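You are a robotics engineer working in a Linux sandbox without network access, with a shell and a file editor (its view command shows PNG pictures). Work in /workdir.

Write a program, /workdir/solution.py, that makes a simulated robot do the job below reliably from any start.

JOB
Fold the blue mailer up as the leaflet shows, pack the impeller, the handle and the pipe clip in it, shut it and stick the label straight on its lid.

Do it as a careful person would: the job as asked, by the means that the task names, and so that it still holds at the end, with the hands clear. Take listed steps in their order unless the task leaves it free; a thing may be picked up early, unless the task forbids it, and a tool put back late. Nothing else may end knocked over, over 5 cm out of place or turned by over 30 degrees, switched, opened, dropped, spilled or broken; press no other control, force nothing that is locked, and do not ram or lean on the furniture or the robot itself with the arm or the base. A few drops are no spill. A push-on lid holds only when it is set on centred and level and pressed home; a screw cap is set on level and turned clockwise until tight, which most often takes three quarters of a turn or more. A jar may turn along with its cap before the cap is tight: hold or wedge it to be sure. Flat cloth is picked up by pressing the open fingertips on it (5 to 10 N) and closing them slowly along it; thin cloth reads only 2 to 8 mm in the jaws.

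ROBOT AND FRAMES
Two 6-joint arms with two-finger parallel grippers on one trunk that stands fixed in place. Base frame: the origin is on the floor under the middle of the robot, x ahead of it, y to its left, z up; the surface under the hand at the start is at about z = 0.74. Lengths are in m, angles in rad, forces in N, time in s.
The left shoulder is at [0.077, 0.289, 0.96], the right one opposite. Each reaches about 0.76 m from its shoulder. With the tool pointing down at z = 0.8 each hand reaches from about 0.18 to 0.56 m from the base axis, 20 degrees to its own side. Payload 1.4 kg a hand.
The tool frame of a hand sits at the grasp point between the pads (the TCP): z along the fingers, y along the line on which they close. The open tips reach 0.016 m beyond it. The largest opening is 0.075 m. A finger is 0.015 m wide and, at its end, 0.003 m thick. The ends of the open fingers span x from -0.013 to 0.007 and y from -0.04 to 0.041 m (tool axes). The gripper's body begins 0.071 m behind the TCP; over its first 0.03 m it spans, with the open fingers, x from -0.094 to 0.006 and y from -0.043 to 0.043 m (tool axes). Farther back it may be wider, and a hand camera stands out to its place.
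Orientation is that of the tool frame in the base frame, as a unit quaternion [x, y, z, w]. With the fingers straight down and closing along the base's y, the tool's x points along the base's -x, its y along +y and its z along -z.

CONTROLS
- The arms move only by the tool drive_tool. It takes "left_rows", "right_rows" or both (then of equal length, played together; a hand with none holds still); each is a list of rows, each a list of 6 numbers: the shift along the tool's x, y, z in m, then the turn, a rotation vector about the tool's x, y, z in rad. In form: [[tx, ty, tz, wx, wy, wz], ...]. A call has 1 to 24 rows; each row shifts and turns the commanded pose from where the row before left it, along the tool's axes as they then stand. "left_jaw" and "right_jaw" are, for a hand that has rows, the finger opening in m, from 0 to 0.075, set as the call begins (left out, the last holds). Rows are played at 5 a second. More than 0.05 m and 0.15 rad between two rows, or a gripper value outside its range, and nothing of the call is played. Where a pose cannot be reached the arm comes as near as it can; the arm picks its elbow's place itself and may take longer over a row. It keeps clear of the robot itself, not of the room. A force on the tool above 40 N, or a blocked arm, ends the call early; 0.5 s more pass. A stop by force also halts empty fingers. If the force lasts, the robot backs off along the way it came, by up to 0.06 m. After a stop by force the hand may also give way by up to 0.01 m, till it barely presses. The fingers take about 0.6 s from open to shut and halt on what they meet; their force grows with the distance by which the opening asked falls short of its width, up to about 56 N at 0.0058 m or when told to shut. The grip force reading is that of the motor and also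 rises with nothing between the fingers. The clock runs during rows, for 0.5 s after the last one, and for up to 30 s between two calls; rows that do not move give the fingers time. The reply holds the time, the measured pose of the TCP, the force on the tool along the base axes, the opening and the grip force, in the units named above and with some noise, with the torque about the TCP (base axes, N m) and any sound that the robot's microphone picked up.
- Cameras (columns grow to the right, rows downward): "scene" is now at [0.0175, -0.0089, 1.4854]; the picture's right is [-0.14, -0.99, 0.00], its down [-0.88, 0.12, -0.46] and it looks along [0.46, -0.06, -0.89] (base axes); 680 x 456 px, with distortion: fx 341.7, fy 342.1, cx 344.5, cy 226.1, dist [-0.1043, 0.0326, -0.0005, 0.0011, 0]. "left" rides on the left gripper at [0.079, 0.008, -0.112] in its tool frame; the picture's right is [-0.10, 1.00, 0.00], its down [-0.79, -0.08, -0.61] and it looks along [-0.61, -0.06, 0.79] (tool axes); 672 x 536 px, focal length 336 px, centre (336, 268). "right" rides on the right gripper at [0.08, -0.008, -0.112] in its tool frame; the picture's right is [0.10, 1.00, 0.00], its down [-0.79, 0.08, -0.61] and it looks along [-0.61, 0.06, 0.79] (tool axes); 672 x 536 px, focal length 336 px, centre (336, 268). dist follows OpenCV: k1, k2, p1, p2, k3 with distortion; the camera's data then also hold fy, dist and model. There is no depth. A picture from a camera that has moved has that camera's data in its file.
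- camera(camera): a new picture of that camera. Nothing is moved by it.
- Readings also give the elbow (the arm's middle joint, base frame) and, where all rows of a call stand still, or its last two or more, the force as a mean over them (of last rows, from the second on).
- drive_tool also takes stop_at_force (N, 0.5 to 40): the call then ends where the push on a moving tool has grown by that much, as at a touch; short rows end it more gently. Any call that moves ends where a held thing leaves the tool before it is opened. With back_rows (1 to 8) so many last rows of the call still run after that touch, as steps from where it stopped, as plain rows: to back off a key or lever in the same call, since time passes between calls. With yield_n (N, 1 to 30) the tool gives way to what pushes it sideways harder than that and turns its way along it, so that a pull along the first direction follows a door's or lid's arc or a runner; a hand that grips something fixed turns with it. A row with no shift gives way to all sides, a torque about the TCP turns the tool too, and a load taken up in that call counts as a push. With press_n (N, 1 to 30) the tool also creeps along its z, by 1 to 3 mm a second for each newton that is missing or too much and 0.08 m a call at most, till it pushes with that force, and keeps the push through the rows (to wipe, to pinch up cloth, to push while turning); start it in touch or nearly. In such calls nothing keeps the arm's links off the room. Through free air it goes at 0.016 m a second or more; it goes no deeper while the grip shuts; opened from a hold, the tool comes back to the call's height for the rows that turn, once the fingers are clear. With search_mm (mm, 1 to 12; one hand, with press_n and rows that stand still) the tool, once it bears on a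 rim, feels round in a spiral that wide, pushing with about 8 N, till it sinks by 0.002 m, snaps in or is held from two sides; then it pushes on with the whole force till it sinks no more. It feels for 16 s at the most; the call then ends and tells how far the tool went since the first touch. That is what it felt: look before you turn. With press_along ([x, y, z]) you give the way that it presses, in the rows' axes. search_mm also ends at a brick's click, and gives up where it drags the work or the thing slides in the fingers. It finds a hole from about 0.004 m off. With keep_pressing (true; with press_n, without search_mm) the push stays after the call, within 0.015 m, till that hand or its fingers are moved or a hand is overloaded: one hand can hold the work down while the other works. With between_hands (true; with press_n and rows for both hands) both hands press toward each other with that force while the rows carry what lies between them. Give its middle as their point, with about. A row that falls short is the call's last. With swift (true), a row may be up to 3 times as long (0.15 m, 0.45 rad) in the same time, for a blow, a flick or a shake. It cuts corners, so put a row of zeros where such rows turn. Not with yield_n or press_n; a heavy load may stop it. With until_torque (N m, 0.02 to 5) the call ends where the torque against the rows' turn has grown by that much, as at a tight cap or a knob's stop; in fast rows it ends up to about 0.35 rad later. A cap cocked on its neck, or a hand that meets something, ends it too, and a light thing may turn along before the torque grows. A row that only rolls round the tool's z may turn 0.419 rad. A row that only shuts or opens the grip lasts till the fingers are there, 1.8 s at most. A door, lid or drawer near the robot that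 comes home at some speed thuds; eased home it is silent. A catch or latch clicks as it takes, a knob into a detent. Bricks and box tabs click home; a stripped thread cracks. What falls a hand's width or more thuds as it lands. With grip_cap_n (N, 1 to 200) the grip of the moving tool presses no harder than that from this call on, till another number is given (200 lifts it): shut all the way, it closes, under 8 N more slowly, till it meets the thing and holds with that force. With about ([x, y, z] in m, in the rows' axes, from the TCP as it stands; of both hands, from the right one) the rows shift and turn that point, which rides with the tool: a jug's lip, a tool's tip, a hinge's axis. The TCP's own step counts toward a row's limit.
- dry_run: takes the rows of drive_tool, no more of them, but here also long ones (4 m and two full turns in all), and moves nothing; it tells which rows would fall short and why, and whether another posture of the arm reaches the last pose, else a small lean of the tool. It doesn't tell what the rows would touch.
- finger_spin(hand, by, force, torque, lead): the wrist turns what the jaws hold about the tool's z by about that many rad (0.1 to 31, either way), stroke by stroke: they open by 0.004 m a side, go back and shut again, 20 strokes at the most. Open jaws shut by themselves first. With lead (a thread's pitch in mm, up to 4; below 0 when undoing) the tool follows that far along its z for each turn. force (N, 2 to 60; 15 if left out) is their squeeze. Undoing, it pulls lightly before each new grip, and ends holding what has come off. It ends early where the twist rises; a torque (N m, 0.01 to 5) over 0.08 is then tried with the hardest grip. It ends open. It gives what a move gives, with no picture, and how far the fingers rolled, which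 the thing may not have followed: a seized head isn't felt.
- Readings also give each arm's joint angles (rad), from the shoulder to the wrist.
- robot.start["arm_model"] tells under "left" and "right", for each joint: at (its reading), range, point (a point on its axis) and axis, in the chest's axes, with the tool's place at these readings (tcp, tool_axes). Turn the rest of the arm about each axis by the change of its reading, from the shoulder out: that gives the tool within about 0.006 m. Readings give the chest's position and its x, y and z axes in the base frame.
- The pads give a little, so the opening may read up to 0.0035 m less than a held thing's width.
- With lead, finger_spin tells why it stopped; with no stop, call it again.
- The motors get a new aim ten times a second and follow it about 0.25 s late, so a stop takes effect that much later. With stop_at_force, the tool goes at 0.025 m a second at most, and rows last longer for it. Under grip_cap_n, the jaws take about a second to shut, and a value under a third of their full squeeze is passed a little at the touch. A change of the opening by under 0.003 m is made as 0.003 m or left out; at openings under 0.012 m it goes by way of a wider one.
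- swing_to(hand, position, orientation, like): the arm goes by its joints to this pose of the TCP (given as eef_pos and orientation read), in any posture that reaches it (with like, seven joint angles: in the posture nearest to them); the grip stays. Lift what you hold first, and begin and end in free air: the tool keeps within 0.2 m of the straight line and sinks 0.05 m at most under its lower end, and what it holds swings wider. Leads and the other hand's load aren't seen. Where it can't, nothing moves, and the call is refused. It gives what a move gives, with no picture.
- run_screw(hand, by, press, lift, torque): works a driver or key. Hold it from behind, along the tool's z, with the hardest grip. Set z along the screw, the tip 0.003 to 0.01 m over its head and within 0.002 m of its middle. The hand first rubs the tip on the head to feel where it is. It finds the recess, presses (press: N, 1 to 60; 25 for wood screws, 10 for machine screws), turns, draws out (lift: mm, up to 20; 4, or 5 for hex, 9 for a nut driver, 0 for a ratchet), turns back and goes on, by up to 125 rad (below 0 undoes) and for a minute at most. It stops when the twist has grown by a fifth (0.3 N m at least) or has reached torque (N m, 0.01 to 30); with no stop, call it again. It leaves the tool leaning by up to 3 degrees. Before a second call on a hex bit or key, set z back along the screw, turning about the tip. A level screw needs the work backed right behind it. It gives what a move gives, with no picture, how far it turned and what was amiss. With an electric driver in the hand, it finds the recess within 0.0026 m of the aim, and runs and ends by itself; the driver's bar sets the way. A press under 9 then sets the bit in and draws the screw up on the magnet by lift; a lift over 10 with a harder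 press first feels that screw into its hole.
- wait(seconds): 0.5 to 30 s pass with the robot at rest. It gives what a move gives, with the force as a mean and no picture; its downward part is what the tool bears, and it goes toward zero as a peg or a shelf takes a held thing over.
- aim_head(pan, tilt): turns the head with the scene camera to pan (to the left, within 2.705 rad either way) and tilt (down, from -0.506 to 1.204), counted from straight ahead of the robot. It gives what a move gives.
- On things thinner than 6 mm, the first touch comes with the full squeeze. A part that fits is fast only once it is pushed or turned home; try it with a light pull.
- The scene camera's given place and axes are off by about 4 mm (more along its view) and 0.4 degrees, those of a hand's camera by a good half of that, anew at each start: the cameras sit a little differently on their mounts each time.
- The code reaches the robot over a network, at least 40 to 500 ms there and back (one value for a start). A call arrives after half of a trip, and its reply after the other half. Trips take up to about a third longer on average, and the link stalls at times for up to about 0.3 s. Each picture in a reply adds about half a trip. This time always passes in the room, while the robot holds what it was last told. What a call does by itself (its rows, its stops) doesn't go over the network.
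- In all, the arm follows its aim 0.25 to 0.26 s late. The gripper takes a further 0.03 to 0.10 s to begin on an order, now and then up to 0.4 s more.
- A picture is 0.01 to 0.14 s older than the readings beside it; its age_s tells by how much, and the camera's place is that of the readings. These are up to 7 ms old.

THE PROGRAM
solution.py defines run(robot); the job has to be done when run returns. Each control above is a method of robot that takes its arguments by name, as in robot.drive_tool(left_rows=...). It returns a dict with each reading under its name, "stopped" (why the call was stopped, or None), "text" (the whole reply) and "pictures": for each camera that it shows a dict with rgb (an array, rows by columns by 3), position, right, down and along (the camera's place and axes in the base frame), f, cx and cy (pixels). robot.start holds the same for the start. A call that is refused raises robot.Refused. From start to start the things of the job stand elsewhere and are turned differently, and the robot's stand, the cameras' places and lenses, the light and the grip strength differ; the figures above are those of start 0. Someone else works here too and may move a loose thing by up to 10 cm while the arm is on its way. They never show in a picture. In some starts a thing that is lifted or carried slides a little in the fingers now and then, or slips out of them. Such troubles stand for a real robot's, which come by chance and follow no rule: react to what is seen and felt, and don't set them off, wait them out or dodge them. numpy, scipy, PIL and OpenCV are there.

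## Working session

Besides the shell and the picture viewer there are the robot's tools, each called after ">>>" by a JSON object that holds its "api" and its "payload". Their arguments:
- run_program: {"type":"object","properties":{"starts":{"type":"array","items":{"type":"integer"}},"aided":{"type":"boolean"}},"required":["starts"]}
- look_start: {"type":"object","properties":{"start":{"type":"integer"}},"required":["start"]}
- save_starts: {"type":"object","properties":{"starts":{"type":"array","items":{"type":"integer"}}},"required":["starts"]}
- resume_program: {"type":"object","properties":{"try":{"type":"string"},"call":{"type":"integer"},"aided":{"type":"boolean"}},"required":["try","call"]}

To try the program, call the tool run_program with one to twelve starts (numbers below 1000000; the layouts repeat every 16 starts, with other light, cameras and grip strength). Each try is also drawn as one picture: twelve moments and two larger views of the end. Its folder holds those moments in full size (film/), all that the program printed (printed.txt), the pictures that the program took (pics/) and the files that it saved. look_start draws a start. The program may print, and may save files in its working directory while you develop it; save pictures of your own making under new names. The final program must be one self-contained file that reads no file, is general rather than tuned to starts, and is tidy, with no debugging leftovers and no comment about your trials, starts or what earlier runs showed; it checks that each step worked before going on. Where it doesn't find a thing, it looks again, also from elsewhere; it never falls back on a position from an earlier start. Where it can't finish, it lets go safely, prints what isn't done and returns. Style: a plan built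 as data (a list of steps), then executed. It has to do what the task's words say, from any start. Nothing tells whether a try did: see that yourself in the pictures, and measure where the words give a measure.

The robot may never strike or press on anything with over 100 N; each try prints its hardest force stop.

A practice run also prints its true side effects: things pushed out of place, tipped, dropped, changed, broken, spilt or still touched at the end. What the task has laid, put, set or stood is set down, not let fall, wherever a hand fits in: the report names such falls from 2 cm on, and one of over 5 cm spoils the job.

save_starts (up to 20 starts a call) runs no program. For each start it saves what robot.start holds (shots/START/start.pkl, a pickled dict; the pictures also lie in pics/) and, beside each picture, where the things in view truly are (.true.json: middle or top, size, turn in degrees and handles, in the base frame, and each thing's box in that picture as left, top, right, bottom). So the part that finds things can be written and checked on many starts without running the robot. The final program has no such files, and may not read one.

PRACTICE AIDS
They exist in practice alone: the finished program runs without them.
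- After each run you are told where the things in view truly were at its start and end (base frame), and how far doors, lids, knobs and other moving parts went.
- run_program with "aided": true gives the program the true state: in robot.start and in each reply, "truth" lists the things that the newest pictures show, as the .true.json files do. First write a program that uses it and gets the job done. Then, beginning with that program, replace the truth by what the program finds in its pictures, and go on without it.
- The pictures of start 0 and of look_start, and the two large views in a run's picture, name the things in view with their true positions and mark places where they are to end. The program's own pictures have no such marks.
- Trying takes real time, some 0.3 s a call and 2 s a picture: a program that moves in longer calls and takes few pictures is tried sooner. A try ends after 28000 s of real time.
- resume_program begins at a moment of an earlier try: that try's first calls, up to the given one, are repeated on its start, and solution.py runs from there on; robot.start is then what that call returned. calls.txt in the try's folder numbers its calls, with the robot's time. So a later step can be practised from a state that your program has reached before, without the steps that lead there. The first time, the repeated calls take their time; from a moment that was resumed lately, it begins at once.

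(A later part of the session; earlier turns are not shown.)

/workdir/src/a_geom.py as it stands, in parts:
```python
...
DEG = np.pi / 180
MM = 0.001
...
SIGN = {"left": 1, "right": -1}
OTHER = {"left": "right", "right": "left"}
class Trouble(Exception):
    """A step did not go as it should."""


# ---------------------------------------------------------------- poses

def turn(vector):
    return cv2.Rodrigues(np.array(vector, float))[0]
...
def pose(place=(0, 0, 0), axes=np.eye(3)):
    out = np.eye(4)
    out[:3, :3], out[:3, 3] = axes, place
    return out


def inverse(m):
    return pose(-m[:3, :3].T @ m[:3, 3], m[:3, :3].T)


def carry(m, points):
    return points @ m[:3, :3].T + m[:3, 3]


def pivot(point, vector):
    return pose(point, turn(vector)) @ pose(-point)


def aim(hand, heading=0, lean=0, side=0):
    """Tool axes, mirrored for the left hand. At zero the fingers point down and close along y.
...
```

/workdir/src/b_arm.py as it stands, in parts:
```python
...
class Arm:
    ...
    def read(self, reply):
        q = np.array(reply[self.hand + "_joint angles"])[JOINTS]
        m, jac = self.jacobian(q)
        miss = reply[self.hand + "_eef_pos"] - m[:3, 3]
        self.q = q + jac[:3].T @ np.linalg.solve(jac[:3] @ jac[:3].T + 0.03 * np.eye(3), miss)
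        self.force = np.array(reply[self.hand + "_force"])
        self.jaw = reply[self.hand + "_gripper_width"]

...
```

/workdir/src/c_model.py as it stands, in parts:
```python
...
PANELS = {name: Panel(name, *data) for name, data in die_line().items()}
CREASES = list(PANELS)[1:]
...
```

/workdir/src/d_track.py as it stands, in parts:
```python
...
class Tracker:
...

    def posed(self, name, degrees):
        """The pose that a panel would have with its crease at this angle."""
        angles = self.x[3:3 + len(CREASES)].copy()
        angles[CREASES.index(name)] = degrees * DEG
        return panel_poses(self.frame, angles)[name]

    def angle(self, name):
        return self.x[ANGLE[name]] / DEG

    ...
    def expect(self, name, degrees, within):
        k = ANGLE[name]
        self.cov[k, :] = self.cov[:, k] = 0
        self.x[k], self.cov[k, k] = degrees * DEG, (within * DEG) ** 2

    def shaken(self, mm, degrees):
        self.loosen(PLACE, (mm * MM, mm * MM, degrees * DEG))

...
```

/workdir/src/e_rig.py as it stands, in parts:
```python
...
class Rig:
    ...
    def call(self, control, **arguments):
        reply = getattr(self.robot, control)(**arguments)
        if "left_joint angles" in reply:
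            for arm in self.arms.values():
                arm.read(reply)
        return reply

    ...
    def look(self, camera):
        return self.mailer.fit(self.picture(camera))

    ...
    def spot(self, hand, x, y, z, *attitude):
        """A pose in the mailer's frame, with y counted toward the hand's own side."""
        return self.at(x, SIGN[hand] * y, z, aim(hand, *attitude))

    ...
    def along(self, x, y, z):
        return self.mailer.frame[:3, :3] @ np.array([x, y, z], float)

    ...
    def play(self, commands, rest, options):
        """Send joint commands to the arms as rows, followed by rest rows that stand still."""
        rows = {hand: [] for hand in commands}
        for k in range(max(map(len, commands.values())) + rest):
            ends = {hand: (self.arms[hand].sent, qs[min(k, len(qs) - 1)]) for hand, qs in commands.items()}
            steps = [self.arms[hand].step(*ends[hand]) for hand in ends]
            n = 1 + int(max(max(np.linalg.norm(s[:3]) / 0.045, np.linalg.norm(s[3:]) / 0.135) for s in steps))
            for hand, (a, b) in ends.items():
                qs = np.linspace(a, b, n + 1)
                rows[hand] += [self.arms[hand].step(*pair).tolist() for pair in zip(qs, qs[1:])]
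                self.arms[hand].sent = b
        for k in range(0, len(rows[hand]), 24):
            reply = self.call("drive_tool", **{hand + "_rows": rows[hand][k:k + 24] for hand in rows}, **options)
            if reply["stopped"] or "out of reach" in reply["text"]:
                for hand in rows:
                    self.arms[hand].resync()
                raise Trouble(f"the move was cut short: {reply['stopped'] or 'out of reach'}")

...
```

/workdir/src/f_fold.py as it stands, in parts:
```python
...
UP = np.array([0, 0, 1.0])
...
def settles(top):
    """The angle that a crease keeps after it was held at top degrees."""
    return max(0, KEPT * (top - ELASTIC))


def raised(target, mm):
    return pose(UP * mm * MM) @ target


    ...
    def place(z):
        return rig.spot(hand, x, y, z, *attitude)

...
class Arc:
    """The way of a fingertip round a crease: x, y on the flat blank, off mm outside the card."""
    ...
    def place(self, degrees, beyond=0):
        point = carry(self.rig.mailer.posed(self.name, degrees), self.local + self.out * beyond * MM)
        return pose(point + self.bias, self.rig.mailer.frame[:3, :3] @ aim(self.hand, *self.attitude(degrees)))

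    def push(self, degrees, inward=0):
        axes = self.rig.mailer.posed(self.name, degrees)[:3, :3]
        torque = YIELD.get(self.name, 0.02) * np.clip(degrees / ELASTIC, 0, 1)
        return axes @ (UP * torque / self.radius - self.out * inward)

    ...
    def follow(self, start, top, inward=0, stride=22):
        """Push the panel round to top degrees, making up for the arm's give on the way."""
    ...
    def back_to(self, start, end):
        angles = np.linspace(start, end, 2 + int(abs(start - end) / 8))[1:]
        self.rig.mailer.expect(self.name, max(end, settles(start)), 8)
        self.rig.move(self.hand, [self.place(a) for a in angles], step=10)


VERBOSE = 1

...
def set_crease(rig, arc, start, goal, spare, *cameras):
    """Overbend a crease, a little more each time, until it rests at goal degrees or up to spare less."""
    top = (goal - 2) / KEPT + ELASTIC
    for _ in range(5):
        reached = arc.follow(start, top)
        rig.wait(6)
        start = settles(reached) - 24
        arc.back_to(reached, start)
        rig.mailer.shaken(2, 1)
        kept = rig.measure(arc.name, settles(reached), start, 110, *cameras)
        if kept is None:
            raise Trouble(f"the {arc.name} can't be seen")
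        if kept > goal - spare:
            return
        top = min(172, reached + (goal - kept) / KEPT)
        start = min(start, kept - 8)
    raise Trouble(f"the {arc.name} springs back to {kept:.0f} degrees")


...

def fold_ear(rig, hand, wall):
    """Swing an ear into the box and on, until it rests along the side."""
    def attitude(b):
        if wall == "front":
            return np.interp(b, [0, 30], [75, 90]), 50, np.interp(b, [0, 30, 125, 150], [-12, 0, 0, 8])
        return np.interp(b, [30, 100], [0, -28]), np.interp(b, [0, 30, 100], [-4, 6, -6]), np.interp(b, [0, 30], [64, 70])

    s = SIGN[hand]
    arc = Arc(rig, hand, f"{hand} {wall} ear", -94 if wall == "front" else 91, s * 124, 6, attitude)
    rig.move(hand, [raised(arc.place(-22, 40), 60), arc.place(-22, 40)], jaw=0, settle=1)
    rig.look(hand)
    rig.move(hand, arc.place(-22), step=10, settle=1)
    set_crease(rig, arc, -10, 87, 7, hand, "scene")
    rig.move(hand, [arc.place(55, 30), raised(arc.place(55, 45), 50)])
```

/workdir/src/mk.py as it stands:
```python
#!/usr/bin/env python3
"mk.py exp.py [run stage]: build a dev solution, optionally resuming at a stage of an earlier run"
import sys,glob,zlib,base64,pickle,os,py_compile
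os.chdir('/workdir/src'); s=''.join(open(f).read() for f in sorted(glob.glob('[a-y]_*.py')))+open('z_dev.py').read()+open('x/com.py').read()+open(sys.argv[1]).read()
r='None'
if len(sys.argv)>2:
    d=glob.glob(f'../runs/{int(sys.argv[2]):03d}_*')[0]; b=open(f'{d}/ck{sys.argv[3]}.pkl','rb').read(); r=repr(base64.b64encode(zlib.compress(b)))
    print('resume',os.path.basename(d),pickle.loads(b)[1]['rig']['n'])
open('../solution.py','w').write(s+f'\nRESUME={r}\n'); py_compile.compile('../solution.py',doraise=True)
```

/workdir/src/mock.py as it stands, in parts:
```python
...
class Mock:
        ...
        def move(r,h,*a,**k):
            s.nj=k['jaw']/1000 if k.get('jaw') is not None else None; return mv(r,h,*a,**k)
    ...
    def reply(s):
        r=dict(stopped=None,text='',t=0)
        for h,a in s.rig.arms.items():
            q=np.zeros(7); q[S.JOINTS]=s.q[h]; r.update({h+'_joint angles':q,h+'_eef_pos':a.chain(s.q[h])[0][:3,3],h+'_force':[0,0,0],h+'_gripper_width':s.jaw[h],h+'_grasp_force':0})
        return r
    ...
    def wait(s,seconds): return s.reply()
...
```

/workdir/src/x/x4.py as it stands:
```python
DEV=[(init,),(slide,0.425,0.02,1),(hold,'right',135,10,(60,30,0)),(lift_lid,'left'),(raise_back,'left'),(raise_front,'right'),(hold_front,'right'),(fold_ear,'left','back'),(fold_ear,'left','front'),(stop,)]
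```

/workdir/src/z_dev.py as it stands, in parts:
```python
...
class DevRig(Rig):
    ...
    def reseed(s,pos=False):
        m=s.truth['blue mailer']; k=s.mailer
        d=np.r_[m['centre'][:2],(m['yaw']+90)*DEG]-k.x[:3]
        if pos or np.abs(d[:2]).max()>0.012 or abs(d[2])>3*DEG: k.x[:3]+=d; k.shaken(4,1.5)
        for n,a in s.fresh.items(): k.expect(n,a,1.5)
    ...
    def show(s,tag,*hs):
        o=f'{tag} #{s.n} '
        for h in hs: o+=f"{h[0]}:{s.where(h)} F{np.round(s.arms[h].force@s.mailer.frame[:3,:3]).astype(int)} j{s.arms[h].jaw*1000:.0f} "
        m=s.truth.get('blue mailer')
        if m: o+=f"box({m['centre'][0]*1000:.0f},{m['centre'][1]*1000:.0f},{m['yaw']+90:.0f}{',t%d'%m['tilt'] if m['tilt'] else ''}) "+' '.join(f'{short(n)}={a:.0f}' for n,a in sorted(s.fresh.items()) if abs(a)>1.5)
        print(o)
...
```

```bash
cd /workdir/src; sed -i 's/np.interp(b, \[0, 30, 100\], \[-4, 6, -6\])/np.interp(b, [30, 100], [9, -6])/' f_fold.py; ./mk.py x/x4.py 45 6; python3 mock.py 11
```

```text
resume 045_start11 140
== 6 hold_front right @140 r:front -3@143-144(-71,-25,37) r:cross -20@143-144(-77,-25,34)
== 7 fold_ear left back @147 l:cross -20@150-169(78,123,30) l:left back ear -2@169-169(42,59,44)
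== 8 fold_ear left front @172 l:cross -20@175-194(-58,124,39) l:left front ear -3@194-194(-21,68,39)
== 9 stop @197
```

>>> {"api": "resume_program", "payload": {"try": "045_start11", "call": 140, "aided": true}}

```text
start 11: the program ran to its end; ended at 340 s after 38 calls; force stops 0; side effects: wp mailer front is still touched; picture: runs/046_start11/film.png
truly, at the start (base frame, m): blue mailer middle [0.256, 0.042, 0.741], turned -98.0 degrees; impeller middle [0.341, 0.363, 0.748], turned -130.0 degrees; blue mailer inside top [0.26, 0.042, 0.743], turned -98.0 degrees; handle middle [0.527, 0.298, 0.748], turned 97.0 degrees; pipe clip middle [0.423, 0.427, 0.748], turned 170.0 degrees; label middle [0.232, -0.3, 0.815], turned -119.0 degrees; label feeder middle [0.264, -0.319, 0.777], turned -119.0 degrees; blue mailer right lid wing middle [0.419, -0.084, 0.741], turned to 0.0 degrees (shut 90.0, open 0.0); blue mailer right inner wall middle [0.228, -0.152, 0.741], turned to 0.0 degrees (shut 90.0, open 0.0); blue mailer right back ear middle [0.329, -0.079, 0.741], turned to 0.0 degrees (shut 90.0, open 0.0); blue mailer right wall top middle [0.234, -0.116, 0.741], turned to 0.0 degrees (shut 90.0, open 0.0); blue mailer right outer wall middle [0.239, -0.079, 0.741], turned to -0.0 degrees (shut 90.0, open 0.0); blue mailer lid middle [0.434, 0.017, 0.741], turned to -0.0 degrees (shut 90.0, open 0.0); blue mailer tuck flap middle [0.518, 0.006, 0.741], turned to -0.0 degrees (shut 90.0, open 0.0); blue mailer back wall middle [0.346, 0.03, 0.741], turned to -0.0 degrees (shut 90.0, open 0.0); blue mailer left inner wall middle [0.283, 0.237, 0.741], turned to 0.0 degrees (shut 90.0, open 0.0)
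truly, at the end (base frame, m): blue mailer middle [0.38, 0.016, 0.741], turned -96.0 degrees; impeller middle [0.341, 0.363, 0.748], turned -130.0 degrees; blue mailer inside top [0.384, 0.015, 0.743], turned -96.0 degrees; handle middle [0.519, 0.29, 0.748], turned 94.0 degrees; pipe clip middle [0.423, 0.427, 0.748], turned 170.0 degrees; label middle [0.232, -0.3, 0.815], turned -119.0 degrees; blue mailer left back ear middle [0.444, 0.119, 0.775], turned to 16.2 degrees (shut 90.0, open 0.0); blue mailer front wall middle [0.326, 0.022, 0.775], turned to 93.9 degrees (shut 90.0, open 0.0); blue mailer left outer wall middle [0.393, 0.138, 0.742], turned to 0.0 degrees (shut 90.0, open 0.0); blue mailer right front ear middle [0.315, -0.088, 0.774], turned to 1.3 degrees (shut 90.0, open 0.0); blue mailer left wall top middle [0.397, 0.175, 0.742], turned to 0.2 degrees (shut 90.0, open 0.0); blue mailer left lid wing middle [0.447, 0.11, 0.865], turned to 21.6 degrees (shut 90.0, open 0.0); blue mailer left inner wall middle [0.401, 0.211, 0.742], turned to -0.0 degrees (shut 90.0, open 0.0); blue mailer right outer wall middle [0.367, -0.106, 0.742], turned to 0.3 degrees (shut 90.0, open 0.0); blue mailer left front ear middle [0.338, 0.131, 0.774], turned to 0.0 degrees (shut 90.0, open 0.0); blue mailer back wall middle [0.44, 0.01, 0.776], turned to 84.6 degrees (shut 90.0, open 0.0)
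truly, parts that move: blue mailer right lid wing turns from 90 (shut) to 0 (open) degrees: 0 at the start, 0 to 0.1 on the way, 0.1 at the end; blue mailer right inner wall turns from 90 (shut) to 0 (open) degrees: 0 at the start, 0 to 0 on the way, -0 at the end; blue mailer right back ear turns from 90 (shut) to 0 (open) degrees: 0 at the start, -5.4 to 0 on the way, -5.4 at the end; blue mailer right wall top turns from 90 (shut) to 0 (open) degrees: 0 at the start, 0 to 0.5 on the way, 0.5 at the end; blue mailer right outer wall turns from 90 (shut) to 0 (open) degrees: -0 at the start, -0 to 0.9 on the way, 0.3 at the end; blue mailer lid turns from 90 (shut) to 0 (open) degrees: -0 at the start, -0.4 to 4.7 on the way, -0.4 at the end; blue mailer tuck flap turns from 90 (shut) to 0 (open) degrees: -0 at the start, -0.6 to -0 on the way, -0.6 at the end; blue mailer back wall turns from 90 (shut) to 0 (open) degrees: -0 at the start, -0 to 96.3 on the way, 84.6 at the end
== 6 hold_front right @140 t=281.0
  look143 right 85/114 d [-1.   0.6  0.2]
  look148 right 53/94 d [-1.4  3.6  1.8]
held #149 r:[-56.3 -23.9  39.7] F[-3 -1  3] j2 box(396,22,-7) back=67 front=90 lw=22 lid=3 rbe=-5
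== 7 fold_ear left back @149 t=293.5
  look152 left 115/175 d [ 0.5 -0.6  2.5]
   arc 12 now 13 b-2 #156 l:[ 65.9 122.2  32.9] F[ 5  2 -2] j0 box(396,22,-7) back=82 front=90 lbe=4 lw=22
   arc 35 now 35 b-1 #158 l:[ 53.4 119.   40.4] F[ 4  3 -3] j0 box(395,22,-6) back=92 front=90 lbe=9 lw=22
   arc 57 now 51 b0 #160 l:[ 45.5 114.4  46.2] F[ 4  4 -3] j0 box(394,22,-6) back=96 front=90 lbe=14 lw=22
   arc 73 now 63 b-3 #162 l:[ 42.4 106.6  47.2] F[ 5  3 -2] j0 box(391,23,-6) back=96 front=91 lbe=19 lw=22
   arc 85 now 73 b-5 #164 l:[ 42.  100.   48.4] F[ 4  3 -2] j0 box(390,23,-6) back=96 front=91 lbe=20 lw=22
   arc 95 now 79 b-6 #166 l:[41.5 96.4 48.1] F[ 6  6 -2] j0 box(389,23,-6) back=96 front=92 lbe=24 lw=22
   arc 101 now 87 b-8 #168 l:[40.8 91.5 46.8] F[3 8 5] j0 box(388,21,-6) back=95 front=92 lbe=27 lw=22
   arc 109 now 99 b-8 #170 l:[40.2 84.7 46.7] F[ 3 10  4] j0 box(385,17,-7) back=95 front=94 lbe=30 lw=22
   arc 121 now 126 b-10 #172 l:[45.9 71.7 46.6] F[-1  9  4] j0 box(383,12,-9) back=94 front=94 lbe=32 lw=22
   arc 139 now 149 b-7 #174 l:[51.8 60.  45.7] F[1 9 5] j0 box(383,10,-10) back=94 front=94 lbe=32 lw=22
  arc 139 now 149 b-7 shift[-25.  -19.2  -0.4] #174 l:[51.8 60.  45.7] F[1 9 5] j0 box(383,10,-10) back=94 front=94 lbe=32 lw=22
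  measure left back ear likely 86 -> None true 16.2 est(391,22,-6) #178 box(380,16,-6) back=85 front=94 lbe=16 lw=22
EXC Trouble("the left back ear can't be seen") [('fold_ear', 897), ('set_crease', 770)]
```

```bash
cd /workdir/src; ls ../runs/046_start11/look*; ./sh.py 46 2 0.9 148 152 177 178
```

```text
../runs/046_start11/look143.pkl
../runs/046_start11/look148.pkl
../runs/046_start11/look149.pkl
../runs/046_start11/look152.pkl
../runs/046_start11/look177.pkl
../runs/046_start11/look178.pkl
```

View /tmp/m.png

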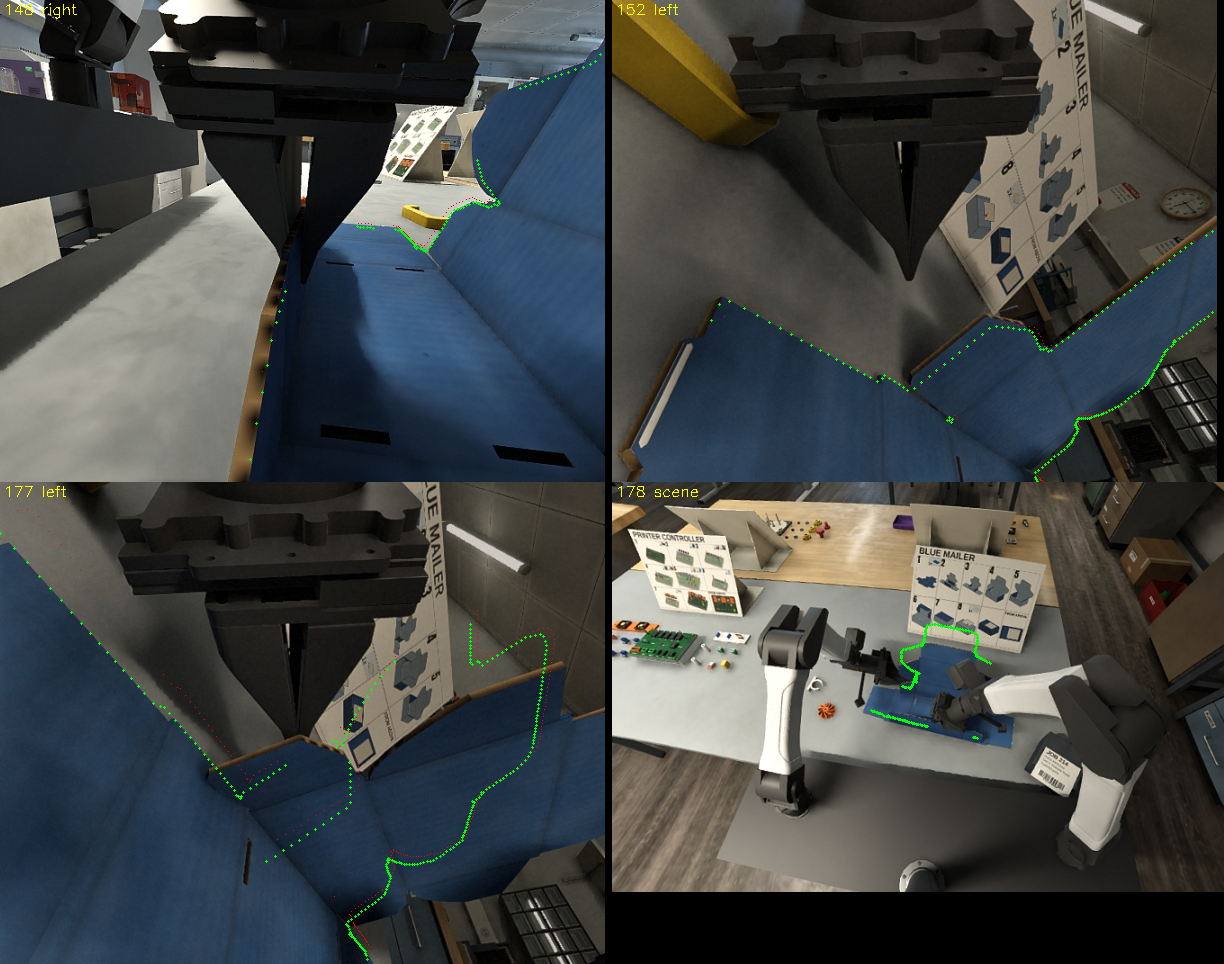

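```bash
cd /workdir/src; python3 - <<'E'
s=open('f_fold.py').read()
s=s[:s.index('def fold_ear')]
s=s.replace('YIELD.get(self.name, 0.02)','YIELD.get(self.name, 0.045)')
s+='''def fold_ear(rig, hand, wall):
    """Swing an ear into the box and on, until it rests along the side."""
    def attitude(b):
        if wall == "front":
            return np.interp(b, [0, 30], [75, 90]), 50, np.interp(b, [0, 30, 125, 150], [-12, 0, 0, 8])
        return np.interp(b, [30, 100], [0, -25]), np.interp(b, [30, 100], [7, 0]), np.interp(b, [30, 100], [54, 60])

    arc = Arc(rig, hand, f"{hand} {wall} ear", -92 if wall == "front" else 74, SIGN[hand] * 125, 6, attitude)
    x, z = (-76, 38) if wall == "front" else (84, 20)
    rig.mailer.expect(arc.name, 0, 4)
    rig.move(hand, [rig.spot(hand, x, 165, z + up, *attitude(0)) for up in (80, 15)], jaw=0, settle=1)
    rig.look(hand)
    rig.move(hand, rig.spot(hand, x, 124, z, *attitude(0)), step=10, settle=1)
    if wall == "back":
        rig.mailer.expect("back", 80, 8)
    set_crease(rig, arc, -10, 87, 7, hand, "scene")
    rig.move(hand, [raised(arc.place(55, 30), 10), raised(arc.place(55, 45), 60)])
'''
open('f_fold.py','w').write(s)
E
./mk.py x/x4.py 46 7; python3 mock.py 11
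```

```text
resume 046_start11 149
== 7 fold_ear left back @149 l:cross -20@152-171(69,124,17) l:left wing 2@168-168(34,54,23) l:left back ear -3@171-171(30,58,24)
== 8 fold_ear left front @174 l:cross -20@177-196(-54,125,37) l:left front ear -4@196-196(-20,67,37)
== 9 stop @199
```

>>> {"api": "resume_program", "payload": {"try": "046_start11", "call": 149, "aided": true}}

```text
start 11: the program ran to its end; ended at 380 s after 53 calls; force stops 0; side effects: wp mailer front is still touched; picture: runs/047_start11/film.png
truly, at the start (base frame, m): blue mailer middle [0.256, 0.042, 0.741], turned -98.0 degrees; impeller middle [0.341, 0.363, 0.748], turned -130.0 degrees; blue mailer inside top [0.26, 0.042, 0.743], turned -98.0 degrees; handle middle [0.527, 0.298, 0.748], turned 97.0 degrees; pipe clip middle [0.423, 0.427, 0.748], turned 170.0 degrees; label middle [0.232, -0.3, 0.815], turned -119.0 degrees; label feeder middle [0.264, -0.319, 0.777], turned -119.0 degrees; blue mailer right lid wing middle [0.419, -0.084, 0.741], turned to 0.0 degrees (shut 90.0, open 0.0); blue mailer right inner wall middle [0.228, -0.152, 0.741], turned to 0.0 degrees (shut 90.0, open 0.0); blue mailer right back ear middle [0.329, -0.079, 0.741], turned to 0.0 degrees (shut 90.0, open 0.0); blue mailer right wall top middle [0.234, -0.116, 0.741], turned to 0.0 degrees (shut 90.0, open 0.0); blue mailer right outer wall middle [0.239, -0.079, 0.741], turned to -0.0 degrees (shut 90.0, open 0.0); blue mailer lid middle [0.434, 0.017, 0.741], turned to -0.0 degrees (shut 90.0, open 0.0); blue mailer tuck flap middle [0.518, 0.006, 0.741], turned to -0.0 degrees (shut 90.0, open 0.0); blue mailer back wall middle [0.346, 0.03, 0.741], turned to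 -0.0 degrees (shut 90.0, open 0.0); blue mailer left inner wall middle [0.283, 0.237, 0.741], turned to 0.0 degrees (shut 90.0, open 0.0)
truly, at the end (base frame, m): blue mailer middle [0.398, 0.02, 0.741], turned -97.0 degrees; impeller middle [0.341, 0.363, 0.748], turned -130.0 degrees; blue mailer inside top [0.402, 0.019, 0.743], turned -97.0 degrees; handle middle [0.527, 0.298, 0.748], turned 97.0 degrees; pipe clip middle [0.423, 0.427, 0.748], turned 170.0 degrees; label middle [0.232, -0.3, 0.815], turned -119.0 degrees; blue mailer left front ear middle [0.378, 0.109, 0.774], turned to 88.9 degrees (shut 90.0, open 0.0); blue mailer front wall middle [0.342, 0.027, 0.775], turned to 90.3 degrees (shut 90.0, open 0.0); blue mailer left outer wall middle [0.413, 0.142, 0.742], turned to 0.2 degrees (shut 90.0, open 0.0); blue mailer left wall top middle [0.418, 0.179, 0.742], turned to 0.2 degrees (shut 90.0, open 0.0); blue mailer right front ear middle [0.329, -0.082, 0.774], turned to 1.3 degrees (shut 90.0, open 0.0); blue mailer left back ear middle [0.453, 0.098, 0.781], turned to 92.4 degrees (shut 90.0, open 0.0); blue mailer left inner wall middle [0.422, 0.215, 0.742], turned to -0.0 degrees (shut 90.0, open 0.0); blue mailer right outer wall middle [0.383, -0.102, 0.742], turned to 0.3 degrees (shut 90.0, open 0.0); blue mailer back wall middle [0.466, 0.012, 0.773], turned to 69.1 degrees (shut 90.0, open 0.0); blue mailer left lid wing middle [0.499, 0.109, 0.86], turned to 21.6 degrees (shut 90.0, open 0.0)
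truly, parts that move: blue mailer right lid wing turns from 90 (shut) to 0 (open) degrees: 0 at the start, 0 to 0 on the way, 0 at the end; blue mailer right inner wall turns from 90 (shut) to 0 (open) degrees: 0 at the start, 0 to 0 on the way, -0 at the end; blue mailer right back ear turns from 90 (shut) to 0 (open) degrees: 0 at the start, -5.4 to 0 on the way, -5.3 at the end; blue mailer right wall top turns from 90 (shut) to 0 (open) degrees: 0 at the start, 0 to 0.5 on the way, 0.5 at the end; blue mailer right outer wall turns from 90 (shut) to 0 (open) degrees: -0 at the start, -0 to 0.4 on the way, 0.3 at the end; blue mailer lid turns from 90 (shut) to 0 (open) degrees: -0 at the start, -0 to 2.7 on the way, 2.7 at the end; blue mailer tuck flap turns from 90 (shut) to 0 (open) degrees: -0 at the start, -0 to -0 on the way, -0 at the end; blue mailer back wall turns from 90 (shut) to 0 (open) degrees: -0 at the start, -0 to 82.8 on the way, 69.1 at the end
.3 121.3  21.5] F[ 6  3 -3] j0 box(391,23,-6) back=82 front=91 lbe=22 lw=22
   arc 56 now 56 b1 #159 l:[ 29.8 112.8  24.7] F[ 4  3 -3] j0 box(391,23,-6) back=82 front=91 lbe=46 lw=22
   arc 78 now 77 b-0 #161 l:[ 22.9 100.   25.5] F[ 4  2 -3] j0 box(391,23,-6) back=83 front=91 lbe=68 lw=22
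   arc 99 now 99 b0 #163 l:[19.2 85.  25.6] F[ 2  3 -3] j0 box(391,23,-6) back=83 front=91 lbe=93 lw=22
   arc 121 now 120 b-0 #165 l:[22.8 70.5 24.7] F[-4  3  1] j0 box(391,23,-6) back=77 front=91 lbe=116 lw=22
   arc 137 now 136 b0 #167 l:[27.3 60.4 22.1] F[-4  2  2] j0 box(391,23,-6) back=71 front=91 lbe=138 lw=22
   arc 143 now 143 b-0 #169 l:[31.4 56.7 25. ] F[-4  1  3] j0 box(391,23,-6) back=69 front=91 lbe=146 lw=22 lid=3
   arc 148 now 149 b0 #171 l:[34.3 53.4 23.7] F[-3  1  3] j0 box(391,23,-6) back=69 front=91 lbe=154 lw=22 lid=3
  arc 148 now 149 b0 shift[ 0.1 -0.5  1.8] #171 l:[34.3 53.4 23.7] F[-3  1  3] j0 box(391,23,-6) back=69 front=91 lbe=154 lw=22 lid=3
  measure left back ear likely 86 -> 94.3+-0.9 true 92.4 est(393,23,-6) #174 box(391,23,-6) back=69 front=91 lbe=92 lw=22
== 8 fold_ear left front @175 t=336.7
   arc 12 now 19 b-1 #182 l:[-49.1 123.6  40.3] F[-4 -2  1] j0 box(398,20,-7) back=69 front=90 lbe=92 lfe=8
   arc 41 now 40 b-1 #184 l:[-35.1 118.7  37.5] F[-4 -1  2] j0 box(398,20,-7) back=69 front=90 lbe=92 lfe=33
   arc 62 now 56 b-1 #186 l:[-26.5 111.7  36.4] F[-4  2  2] j0 box(398,20,-7) back=69 front=90 lbe=92 lfe=50 lw=22
   arc 78 now 77 b-1 #188 l:[-19.3  99.7  35.2] F[-3  2  1] j0 box(398,20,-7) back=69 front=90 lbe=92 lfe=72 lw=22
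   arc 99 now 98 b1 #190 l:[-14.2  85.5  36.5] F[2 1 2] j0 box(398,20,-7) back=69 front=90 lbe=92 lfe=94 lw=22
   arc 120 now 121 b-0 #192 l:[-18.7  69.6  34.8] F[ 2  1 -2] j0 box(398,20,-7) back=69 front=90 lbe=92 lfe=120 lw=22
   arc 137 now 135 b3 #194 l:[-21.   59.5  39.1] F[-3  2  1] j0 box(398,20,-7) back=69 front=90 lbe=92 lfe=133 lw=22
   arc 143 now 143 b1 #196 l:[-26.1  55.9  37.7] F[-3  1  2] j0 box(398,20,-7) back=69 front=90 lbe=92 lfe=141 lw=22
   arc 148 now 150 b-0 #198 l:[-30.9  53.4  36.2] F[-3  0  1] j0 box(398,20,-7) back=69 front=90 lbe=92 lfe=149
  arc 148 now 150 b-0 shift[-2.2  1.  -3.2] #198 l:[-30.9  53.4  36.2] F[-3  0  1] j0 box(398,20,-7) back=69 front=90 lbe=92 lfe=149
  measure left front ear likely 86 -> None true 88.9 est(395,20,-7) #202 box(398,20,-7) back=69 front=90 lbe=92 lfe=89 lw=22
EXC Trouble("the left front ear can't be seen") [('fold_ear', 900), ('set_crease', 770)]
```

```bash
cd /workdir/src; ./sh.py 47 3 0.7 174 201 202
```

```text
(no output)
```

View /tmp/m.png

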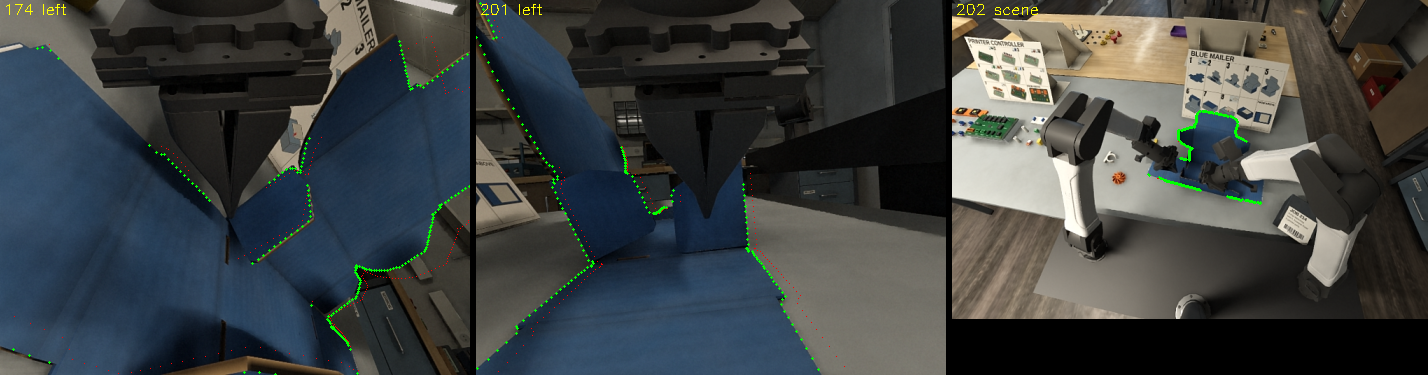

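```bash
cd /workdir/src; python3 - <<'E'
s=open('d_track.py').read()
s=s.replace('''    def posed(self, name, degrees):
        """The pose that a panel would have with its crease at this angle."""
        angles = self.x[3:3 + len(CREASES)].copy()
        angles[CREASES.index(name)] = degrees * DEG
''','''    def posed(self, name, *degrees):
        """The pose that a panel would have with its crease, and those of its forebears, at these angles."""
        angles, crease = self.x[3:3 + len(CREASES)].copy(), name
        for value in degrees:
            angles[CREASES.index(crease)], crease = value * DEG, PANELS[crease].parent
''')
open('d_track.py','w').write(s)
s=open('f_fold.py').read()
s+='''

def right_back(rig, hand):
    """Tip the back wall forward as far as its ears allow, so that it stays upright."""
    arc = Arc(rig, hand, "back", 150, SIGN[hand] * 60, 6, lambda a: (0, 10, 68))
    start = min(rig.mailer.angle("back"), 72) - 14
    rig.move(hand, [pose(rig.along(0, SIGN[hand] * 110, 20) * MM) @ arc.place(start), arc.place(start)], jaw=0)
    arc.follow(start, 96)
    rig.wait(2)
    arc.back_to(96, 66)
    rig.move(hand, pose(rig.along(0, SIGN[hand] * 120, 0) * MM) @ arc.place(66))
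    rig.mailer.expect("back", 85, 5)


def roll_wall(rig, hand):
    """Raise a side's outer wall, roll its inner wall over the ears and squeeze the two together."""
    s, other, inner = SIGN[hand], OTHER[hand], hand + " inner"
    held, frame = rig.arms[other].goal, rig.mailer.frame

    def rolled(degrees):
        return frame @ pivot(np.array([0, -s * 0.137, 0]), (s * degrees * DEG, 0, 0)) @ inverse(frame) @ held

    def finger(total, jaw, lean, side):
        """The pose that has the inner finger on the inner wall, at total degrees from flat."""
        curl = max(0, total - 90) / 2
        point = carry(rig.mailer.posed(inner, curl, curl, min(90, total)), np.array([-4, s * 203, -3]) * MM)
        axes = rig.mailer.frame[:3, :3] @ aim(hand, 0, lean, side)
        return pose(point + axes[:, 1] * s * (jaw / 2 + 2) * MM, axes)

    rig.move(hand, rig.spot(hand, 0, 250, 50, 0, 15, 64), jaw=0, settle=1)
    rig.look(hand)
    rig.move(other, [rolled(6), rolled(12), rolled(18)], force=-2 * UP, swing=3)
    rig.call("camera", camera=hand); rig.show("rolled", other)
    rig.move(hand, rig.spot(hand, 0, 185, 46, 0, 15, 64), step=12)
    rig.move(other, [rolled(12), rolled(6), held], force=-4 * UP, swing=3)
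    rig.call("camera", camera=hand); rig.show("rests", hand)
    rig.move(hand, [finger(a, 0, lean, side) for a, lean, side in ((35, 15, 64), (50, 20, 64), (70, 30, 60), (88, 38, 55))],
             step=9, force=rig.along(0, -s * 0.7, 0.5))
    rig.call("camera", camera=hand); rig.show("up", hand)
    for total, jaw, side in ((92, 30, 55), (100, 60, 52), (130, 60, 45), (158, 60, 36), (180, 52, 22), (205, 47, 11), (228, 38, 4),
                             (245, 26, 0), (270, 9, 0)):
        rig.move(hand, finger(total, jaw, 38, side), jaw=jaw, step=6, force=-UP * (2 if 150 < total < 240 else 0))
        rig.call("camera", camera=hand); rig.show(f"curl {total}", hand)
    rig.move(hand, rig.arms[hand].goal, jaw=30, rest=3)
    rig.call("camera", camera=hand); rig.show(f"open", hand)
'''
open('f_fold.py','w').write(s)
E
cat > x/x4.py <<'E'
def seed(rig):
    rig.call('camera',camera='scene'); rig.reseed()
def off(rig):
    for n,a in (('left front ear',89),('left back ear',92),('back',69)): rig.mailer.expect(n,a,1.5)
    rig.move('left',rig.spot('left',-20,170,110,90,40,0))
DEV=[(init,),(slide,0.425,0.02,1),(hold,'right',135,10,(60,30,0)),(lift_lid,'left'),(raise_back,'left'),(raise_front,'right'),(hold_front,'right'),(fold_ear,'left','back'),(fold_ear,'left','front'),(right_back,'left'),(roll_wall,'left'),(stop,)]
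E
python3 - <<'E'
s=open('/workdir/src/f_fold.py').read()
s=s.replace('''        if kept is None:
            raise Trouble(f"the {arc.name} can't be seen")
''','''        if kept is None:
            kept = settles(reached)
''')
open('/workdir/src/f_fold.py','w').write(s)
E
./mk.py x/x4.py 47 8; python3 mock.py 11
```

```text
resume 047_start11 175
== 8 fold_ear left front @175 l:cross -20@178-197(-54,125,37) l:left front ear -4@197-197(-20,67,37)
== 9 right_back left @200 l:left wing -4@201-211(64,60,95) l:cross -20@201-211(101,60,84)
== 10 roll_wall left @212 r:front -4@214-217(-57,-26,45) l:left front ear -1@235-237(-4,81,33) l:cross -20@235-237(-4,77,36)
== 11 stop @241
```

```bash
cd /workdir/src; sed -i 's/^VERBOSE = 1/VERBOSE = 0/' f_fold.py; ./mk.py x/x4.py 47 8
```

```text
resume 047_start11 175
```

>>> {"api": "resume_program", "payload": {"try": "047_start11", "call": 175, "aided": true}}

```text
start 11: the program ran to its end; ended at 434 s after 51 calls; force stops 0; side effects: wp mailer front is still touched; wp mailer left side is still touched; wp mailer left inner is still touched; picture: runs/048_start11/film.png
truly, at the start (base frame, m): blue mailer middle [0.256, 0.042, 0.741], turned -98.0 degrees; impeller middle [0.341, 0.363, 0.748], turned -130.0 degrees; blue mailer inside top [0.26, 0.042, 0.743], turned -98.0 degrees; handle middle [0.527, 0.298, 0.748], turned 97.0 degrees; pipe clip middle [0.423, 0.427, 0.748], turned 170.0 degrees; label middle [0.232, -0.3, 0.815], turned -119.0 degrees; label feeder middle [0.264, -0.319, 0.777], turned -119.0 degrees; blue mailer right lid wing middle [0.419, -0.084, 0.741], turned to 0.0 degrees (shut 90.0, open 0.0); blue mailer right inner wall middle [0.228, -0.152,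 0.741], turned to 0.0 degrees (shut 90.0, open 0.0); blue mailer right back ear middle [0.329, -0.079, 0.741], turned to 0.0 degrees (shut 90.0, open 0.0); blue mailer right wall top middle [0.234, -0.116, 0.741], turned to 0.0 degrees (shut 90.0, open 0.0); blue mailer right outer wall middle [0.239, -0.079, 0.741], turned to -0.0 degrees (shut 90.0, open 0.0); blue mailer lid middle [0.434, 0.017, 0.741], turned to -0.0 degrees (shut 90.0, open 0.0); blue mailer tuck flap middle [0.518, 0.006, 0.741], turned to -0.0 degrees (shut 90.0, open 0.0); blue mailer back wall middle [0.346, 0.03, 0.741], turned to -0.0 degrees (shut 90.0, open 0.0); blue mailer left inner wall middle [0.283, 0.237, 0.741], turned to 0.0 degrees (shut 90.0, open 0.0)
truly, at the end (base frame, m): blue mailer middle [0.396, 0.016, 0.741], turned -98.0 degrees; impeller middle [0.341, 0.363, 0.748], turned -130.0 degrees; blue mailer inside top [0.4, 0.016, 0.743], turned -98.0 degrees; handle middle [0.527, 0.298, 0.748], turned 97.0 degrees; label middle [0.232, -0.3, 0.815], turned -119.0 degrees; blue mailer left wall top middle [0.408, 0.103, 0.812], turned to 43.1 degrees (shut 90.0, open 0.0); blue mailer left inner wall middle [0.405, 0.08, 0.788], turned to 99.9 degrees (shut 90.0, open 0.0); blue mailer left outer wall middle [0.408, 0.104, 0.776], turned to 88.8 degrees (shut 90.0, open 0.0); blue mailer front wall middle [0.34, 0.024, 0.775], turned to 90.9 degrees (shut 90.0, open 0.0); blue mailer left front ear middle [0.377, 0.105, 0.774], turned to 89.5 degrees (shut 90.0, open 0.0); blue mailer left back ear middle [0.455, 0.094, 0.782], turned to 89.0 degrees (shut 90.0, open 0.0); blue mailer right front ear middle [0.326, -0.085, 0.774], turned to 1.2 degrees (shut 90.0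, open 0.0); blue mailer left lid wing middle [0.495, 0.095, 0.862], turned to 55.8 degrees (shut 90.0, open 0.0); blue mailer back wall middle [0.466, 0.007, 0.772], turned to 64.6 degrees (shut 90.0, open 0.0); blue mailer right outer wall middle [0.379, -0.105, 0.742], turned to 0.6 degrees (shut 90.0, open 0.0); blue mailer lid middle [0.501, 0.002, 0.854], turned to 3.2 degrees (shut 90.0, open 0.0)
truly, parts that move: blue mailer right lid wing turns from 90 (shut) to 0 (open) degrees: 0 at the start, 0 to 0 on the way, 0 at the end; blue mailer right inner wall turns from 90 (shut) to 0 (open) degrees: 0 at the start, 0 to 0 on the way, -0 at the end; blue mailer right back ear turns from 90 (shut) to 0 (open) degrees: 0 at the start, -5.4 to 0 on the way, -5.3 at the end; blue mailer right wall top turns from 90 (shut) to 0 (open) degrees: 0 at the start, 0 to 9.1 on the way, 9.1 at the end; blue mailer right outer wall turns from 90 (shut) to 0 (open) degrees: -0 at the start, -0 to 2.7 on the way, 0.6 at the end; blue mailer lid turns from 90 (shut) to 0 (open) degrees: -0 at the start, -0 to 5.1 on the way, 3.2 at the end; blue mailer tuck flap turns from 90 (shut) to 0 (open) degrees: -0 at the start, -0.5 to -0 on the way, -0.5 at the end; blue mailer back wall turns from 90 (shut) to 0 (open) degrees: -0 at the start, -0 to 92.4 on the way, 64.6 at the end
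== 8 fold_ear left front @175 t=336.7
  arc 148 now 150 b-0 shift[-1.6  0.8 -2.7] #189 l:[-31.2  53.6  36.2] F[-4  1  1] j0 box(398,20,-7) back=69 front=90 lbe=92 lfe=149
  measure left front ear likely 86 -> None true 89.2 est(395,19,-7) #193 box(398,20,-7) back=69 front=90 lbe=92 lfe=89 lw=22
== 9 right_back left @194 t=379.1
  arc 96 now 95 b3 shift[1.5 1.7 0.8] #199 l:[53.8 59.2 97.7] F[ 5  0 -2] j0 box(398,20,-7,t2) back=92 front=92 lbe=92 lfe=89 lw=22 lid=5
== 10 roll_wall left @202 t=401.3
rolled #206 r:[-56.8 -47.4  69.4] F[2 0 2] j2 box(394,4,-8,t15) back=85 front=90 lbe=92 lfe=89 lid=5 ro=3 rt=9
rests #209 l:[  1.  186.7  45.1] F[ 3  3 -3] j0 box(396,15,-8,t1) back=84 front=91 lbe=92 lfe=89 li=8 lo=18 lt=9 rbe=-5
up #211 l:[ -4.3 101.5 114.8] F[ 2  2 -3] j0 box(396,16,-8,t1) back=69 front=91 lbe=92 lfe=89 lo=81 lt=3 lw=65
curl 92 #213 l:[ -1.5 103.1 103. ] F[0 1 4] j30 box(396,16,-8,t1) back=67 front=91 lbe=92 lfe=89 li=2 lo=85 lt=3 lw=76
curl 100 #215 l:[  1.3 107.   93.7] F[-3  2  2] j60 box(396,16,-8,t1) back=66 front=91 lbe=92 lfe=89 lo=88 lt=2 lw=82
curl 130 #217 l:[ 7.4 93.6 92.1] F[ 0  4 -2] j60 box(396,16,-8) back=66 front=91 lbe=92 lfe=90 li=8 lo=90 lt=11 lw=105
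curl 158 #219 l:[ 7.4 82.8 79.2] F[ 1  2 -1] j60 box(396,16,-8) back=65 front=91 lbe=93 lfe=90 li=13 lo=90 lt=38 lw=56
curl 180 #221 l:[ 6.8 75.6 71.6] F[-2  3  3] j52 box(396,16,-8) back=65 front=91 lbe=98 lfe=90 li=17 lo=90 lt=64 lw=56
curl 205 #223 l:[ 9.1 69.4 67.7] F[-5  4  6] j47 box(396,16,-8) back=65 front=91 lbe=99 lfe=91 li=39 lo=90 lt=62 lw=56
curl 228 #225 l:[ 8.6 64.4 55. ] F[-2  2  4] j38 box(396,16,-8) back=64 front=91 lbe=90 lfe=89 li=75 lo=88 lt=53 lw=56
  !! 226 stopped in row 4 (left hand): the held thing left the tool; the commanded pose is now the measured one ['stopped in row 4 (left hand): the held thing left the tool; the commanded pose is now the measured one']
EXC Trouble('the move was cut short: stopped in row 4 (left hand): the held thing left the tool; the commanded pose is now the measured one') [('roll_wall', 944), ('move', 624), ('play', 607)]
```

```bash
cd /workdir/src; python3 - <<'E'
s=open('a_geom.py').read()
s=s.replace('''    """A step did not go as it should."""
''','''    """A step did not go as it should."""


class Slipped(Trouble):
    """Something left the fingers during a move."""
''')
open('a_geom.py','w').write(s)
s=open('e_rig.py').read()
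s=s.replace('''                raise Trouble(f"the move was cut short: {reply['stopped'] or 'out of reach'}")''','''                kind = Slipped if "left the tool" in reply["text"] else Trouble
                raise kind(f"the move was cut short: {reply['stopped'] or 'out of reach'}")''')
open('e_rig.py','w').write(s)
s=open('f_fold.py').read()
s=s[:s.index('def roll_wall')]
s+='''def astride(rig, hand, y, z, jaw, side):
    """The pose that has the outer of the two fingertips at y, z beside the box."""
    place = rig.spot(hand, -4, y, z, 0, 36, side)
    return place @ pose((0, -SIGN[hand] * jaw / 2 * MM, 0))


def squeeze_wall(rig, hand):
    """With the outer finger backing the outer wall, bring the inner wall down and against it."""
    for z, jaw, side, press in ((54, 52, 22, 2), (44, 48, 10, 3), (34, 46, 2, 3), (32, 32, 0, 1), (30, 19, 0, 0), (30, 9, 0, 0)):
        for _ in range(3):
            try:
                rig.move(hand, astride(rig, hand, 91, z, jaw, side), jaw=jaw, step=6, force=-press * UP, settle=int(jaw == 46))
                break
            except Slipped:
                continue
        rig.call("camera", camera=hand); rig.show(f"squeeze {jaw}", hand)
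    rig.wait(3)


def leave_wall(rig, hand):
    rig.move(hand, astride(rig, hand, 104, 36, 50, 5), jaw=50, step=6)
    rig.move(hand, [astride(rig, hand, y, z, 75, side) for y, z, side in ((115, 56, 25), (145, 56, 50), (185, 90, 55))],
             jaw=75, step=12)
    rig.call("camera", camera=hand); rig.show(f"left", hand)


def curl_wall(rig, hand):
    """Raise a side's outer wall and roll its inner wall over the ears."""
    s, other, inner = SIGN[hand], OTHER[hand], hand + " inner"
    held, frame = rig.arms[other].goal, rig.mailer.frame

    def rolled(degrees):
        return frame @ pivot(np.array([0, -s * 0.137, 0]), (s * degrees * DEG, 0, 0)) @ inverse(frame) @ held

    def finger(total, jaw, lean, side):
        """The pose that has the inner finger on the inner wall, at total degrees from flat."""
        curl = max(0, total - 90) / 2
        point = carry(rig.mailer.posed(inner, curl, curl, min(90, total)), np.array([-4, s * 203, -3]) * MM)
        axes = rig.mailer.frame[:3, :3] @ aim(hand, 0, lean, side)
        return pose(point + axes[:, 1] * s * (jaw / 2 + 2) * MM, axes)

    rig.move(hand, rig.spot(hand, 0, 250, 50, 0, 15, 64), jaw=0, settle=1)
    rig.look(hand)
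    rig.move(other, [rolled(6), rolled(12), rolled(18)], force=-2 * UP, swing=3)
    rig.move(hand, rig.spot(hand, 0, 185, 46, 0, 15, 64), step=12)
    rig.move(other, [rolled(12), rolled(6), held], force=-4 * UP, swing=3)
    rig.mailer.shaken(3, 1)
    rig.move(hand, [finger(a, 0, lean, side) for a, lean, side in ((35, 15, 64), (50, 20, 64), (70, 30, 60), (88, 36, 55))],
             step=9, force=rig.along(0, -s * 0.7, 0.5))
    rig.call("camera", camera=hand); rig.show("up", hand)
    rig.move(hand, finger(100, 60, 36, 52), jaw=60, step=10)
    rig.move(hand, [finger(130, 60, 36, 45), finger(158, 60, 36, 36)], step=6, force=rig.along(0, -s * 1.5, -1))
    squeeze_wall(rig, hand)
    leave_wall(rig, hand)


def lock_wall(rig, hand):
    rig.move(hand, astride(rig, hand, 185, 75, 75, 58), jaw=75, settle=1)
    rig.move(hand, [astride(rig, hand, y, z, 75, side) for y, z, side in ((145, 42, 58), (115, 54, 45), (93, 56, 30))], step=8,
             force=rig.along(0, -SIGN[hand], 0))
    rig.call("camera", camera=hand); rig.show(f"astride", hand)
    squeeze_wall(rig, hand)
    leave_wall(rig, hand)
'''
open('f_fold.py','w').write(s)
E
sed -i "s/(right_back,'left'),(roll_wall,'left')/(curl_wall,'left'),(right_back,'left'),(lock_wall,'left')/" x/x4.py
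./mk.py x/x4.py 48 9; python3 mock.py 11
```

```text
resume 048_start11 194
== 9 curl_wall left @194 r:front 2@196-198(-60,-22,41) l:left front ear -0@213-213(-4,86,30) l:cross -20@213-213(-4,86,30)
== 10 right_back left @219 l:left wing -4@220-226(55,60,95) l:cross -20@220-226(102,60,83)
== 11 lock_wall left @227 l:left front ear -0@240-240(-4,86,30) l:cross -20@240-240(-4,86,30)
== 12 stop @246
```

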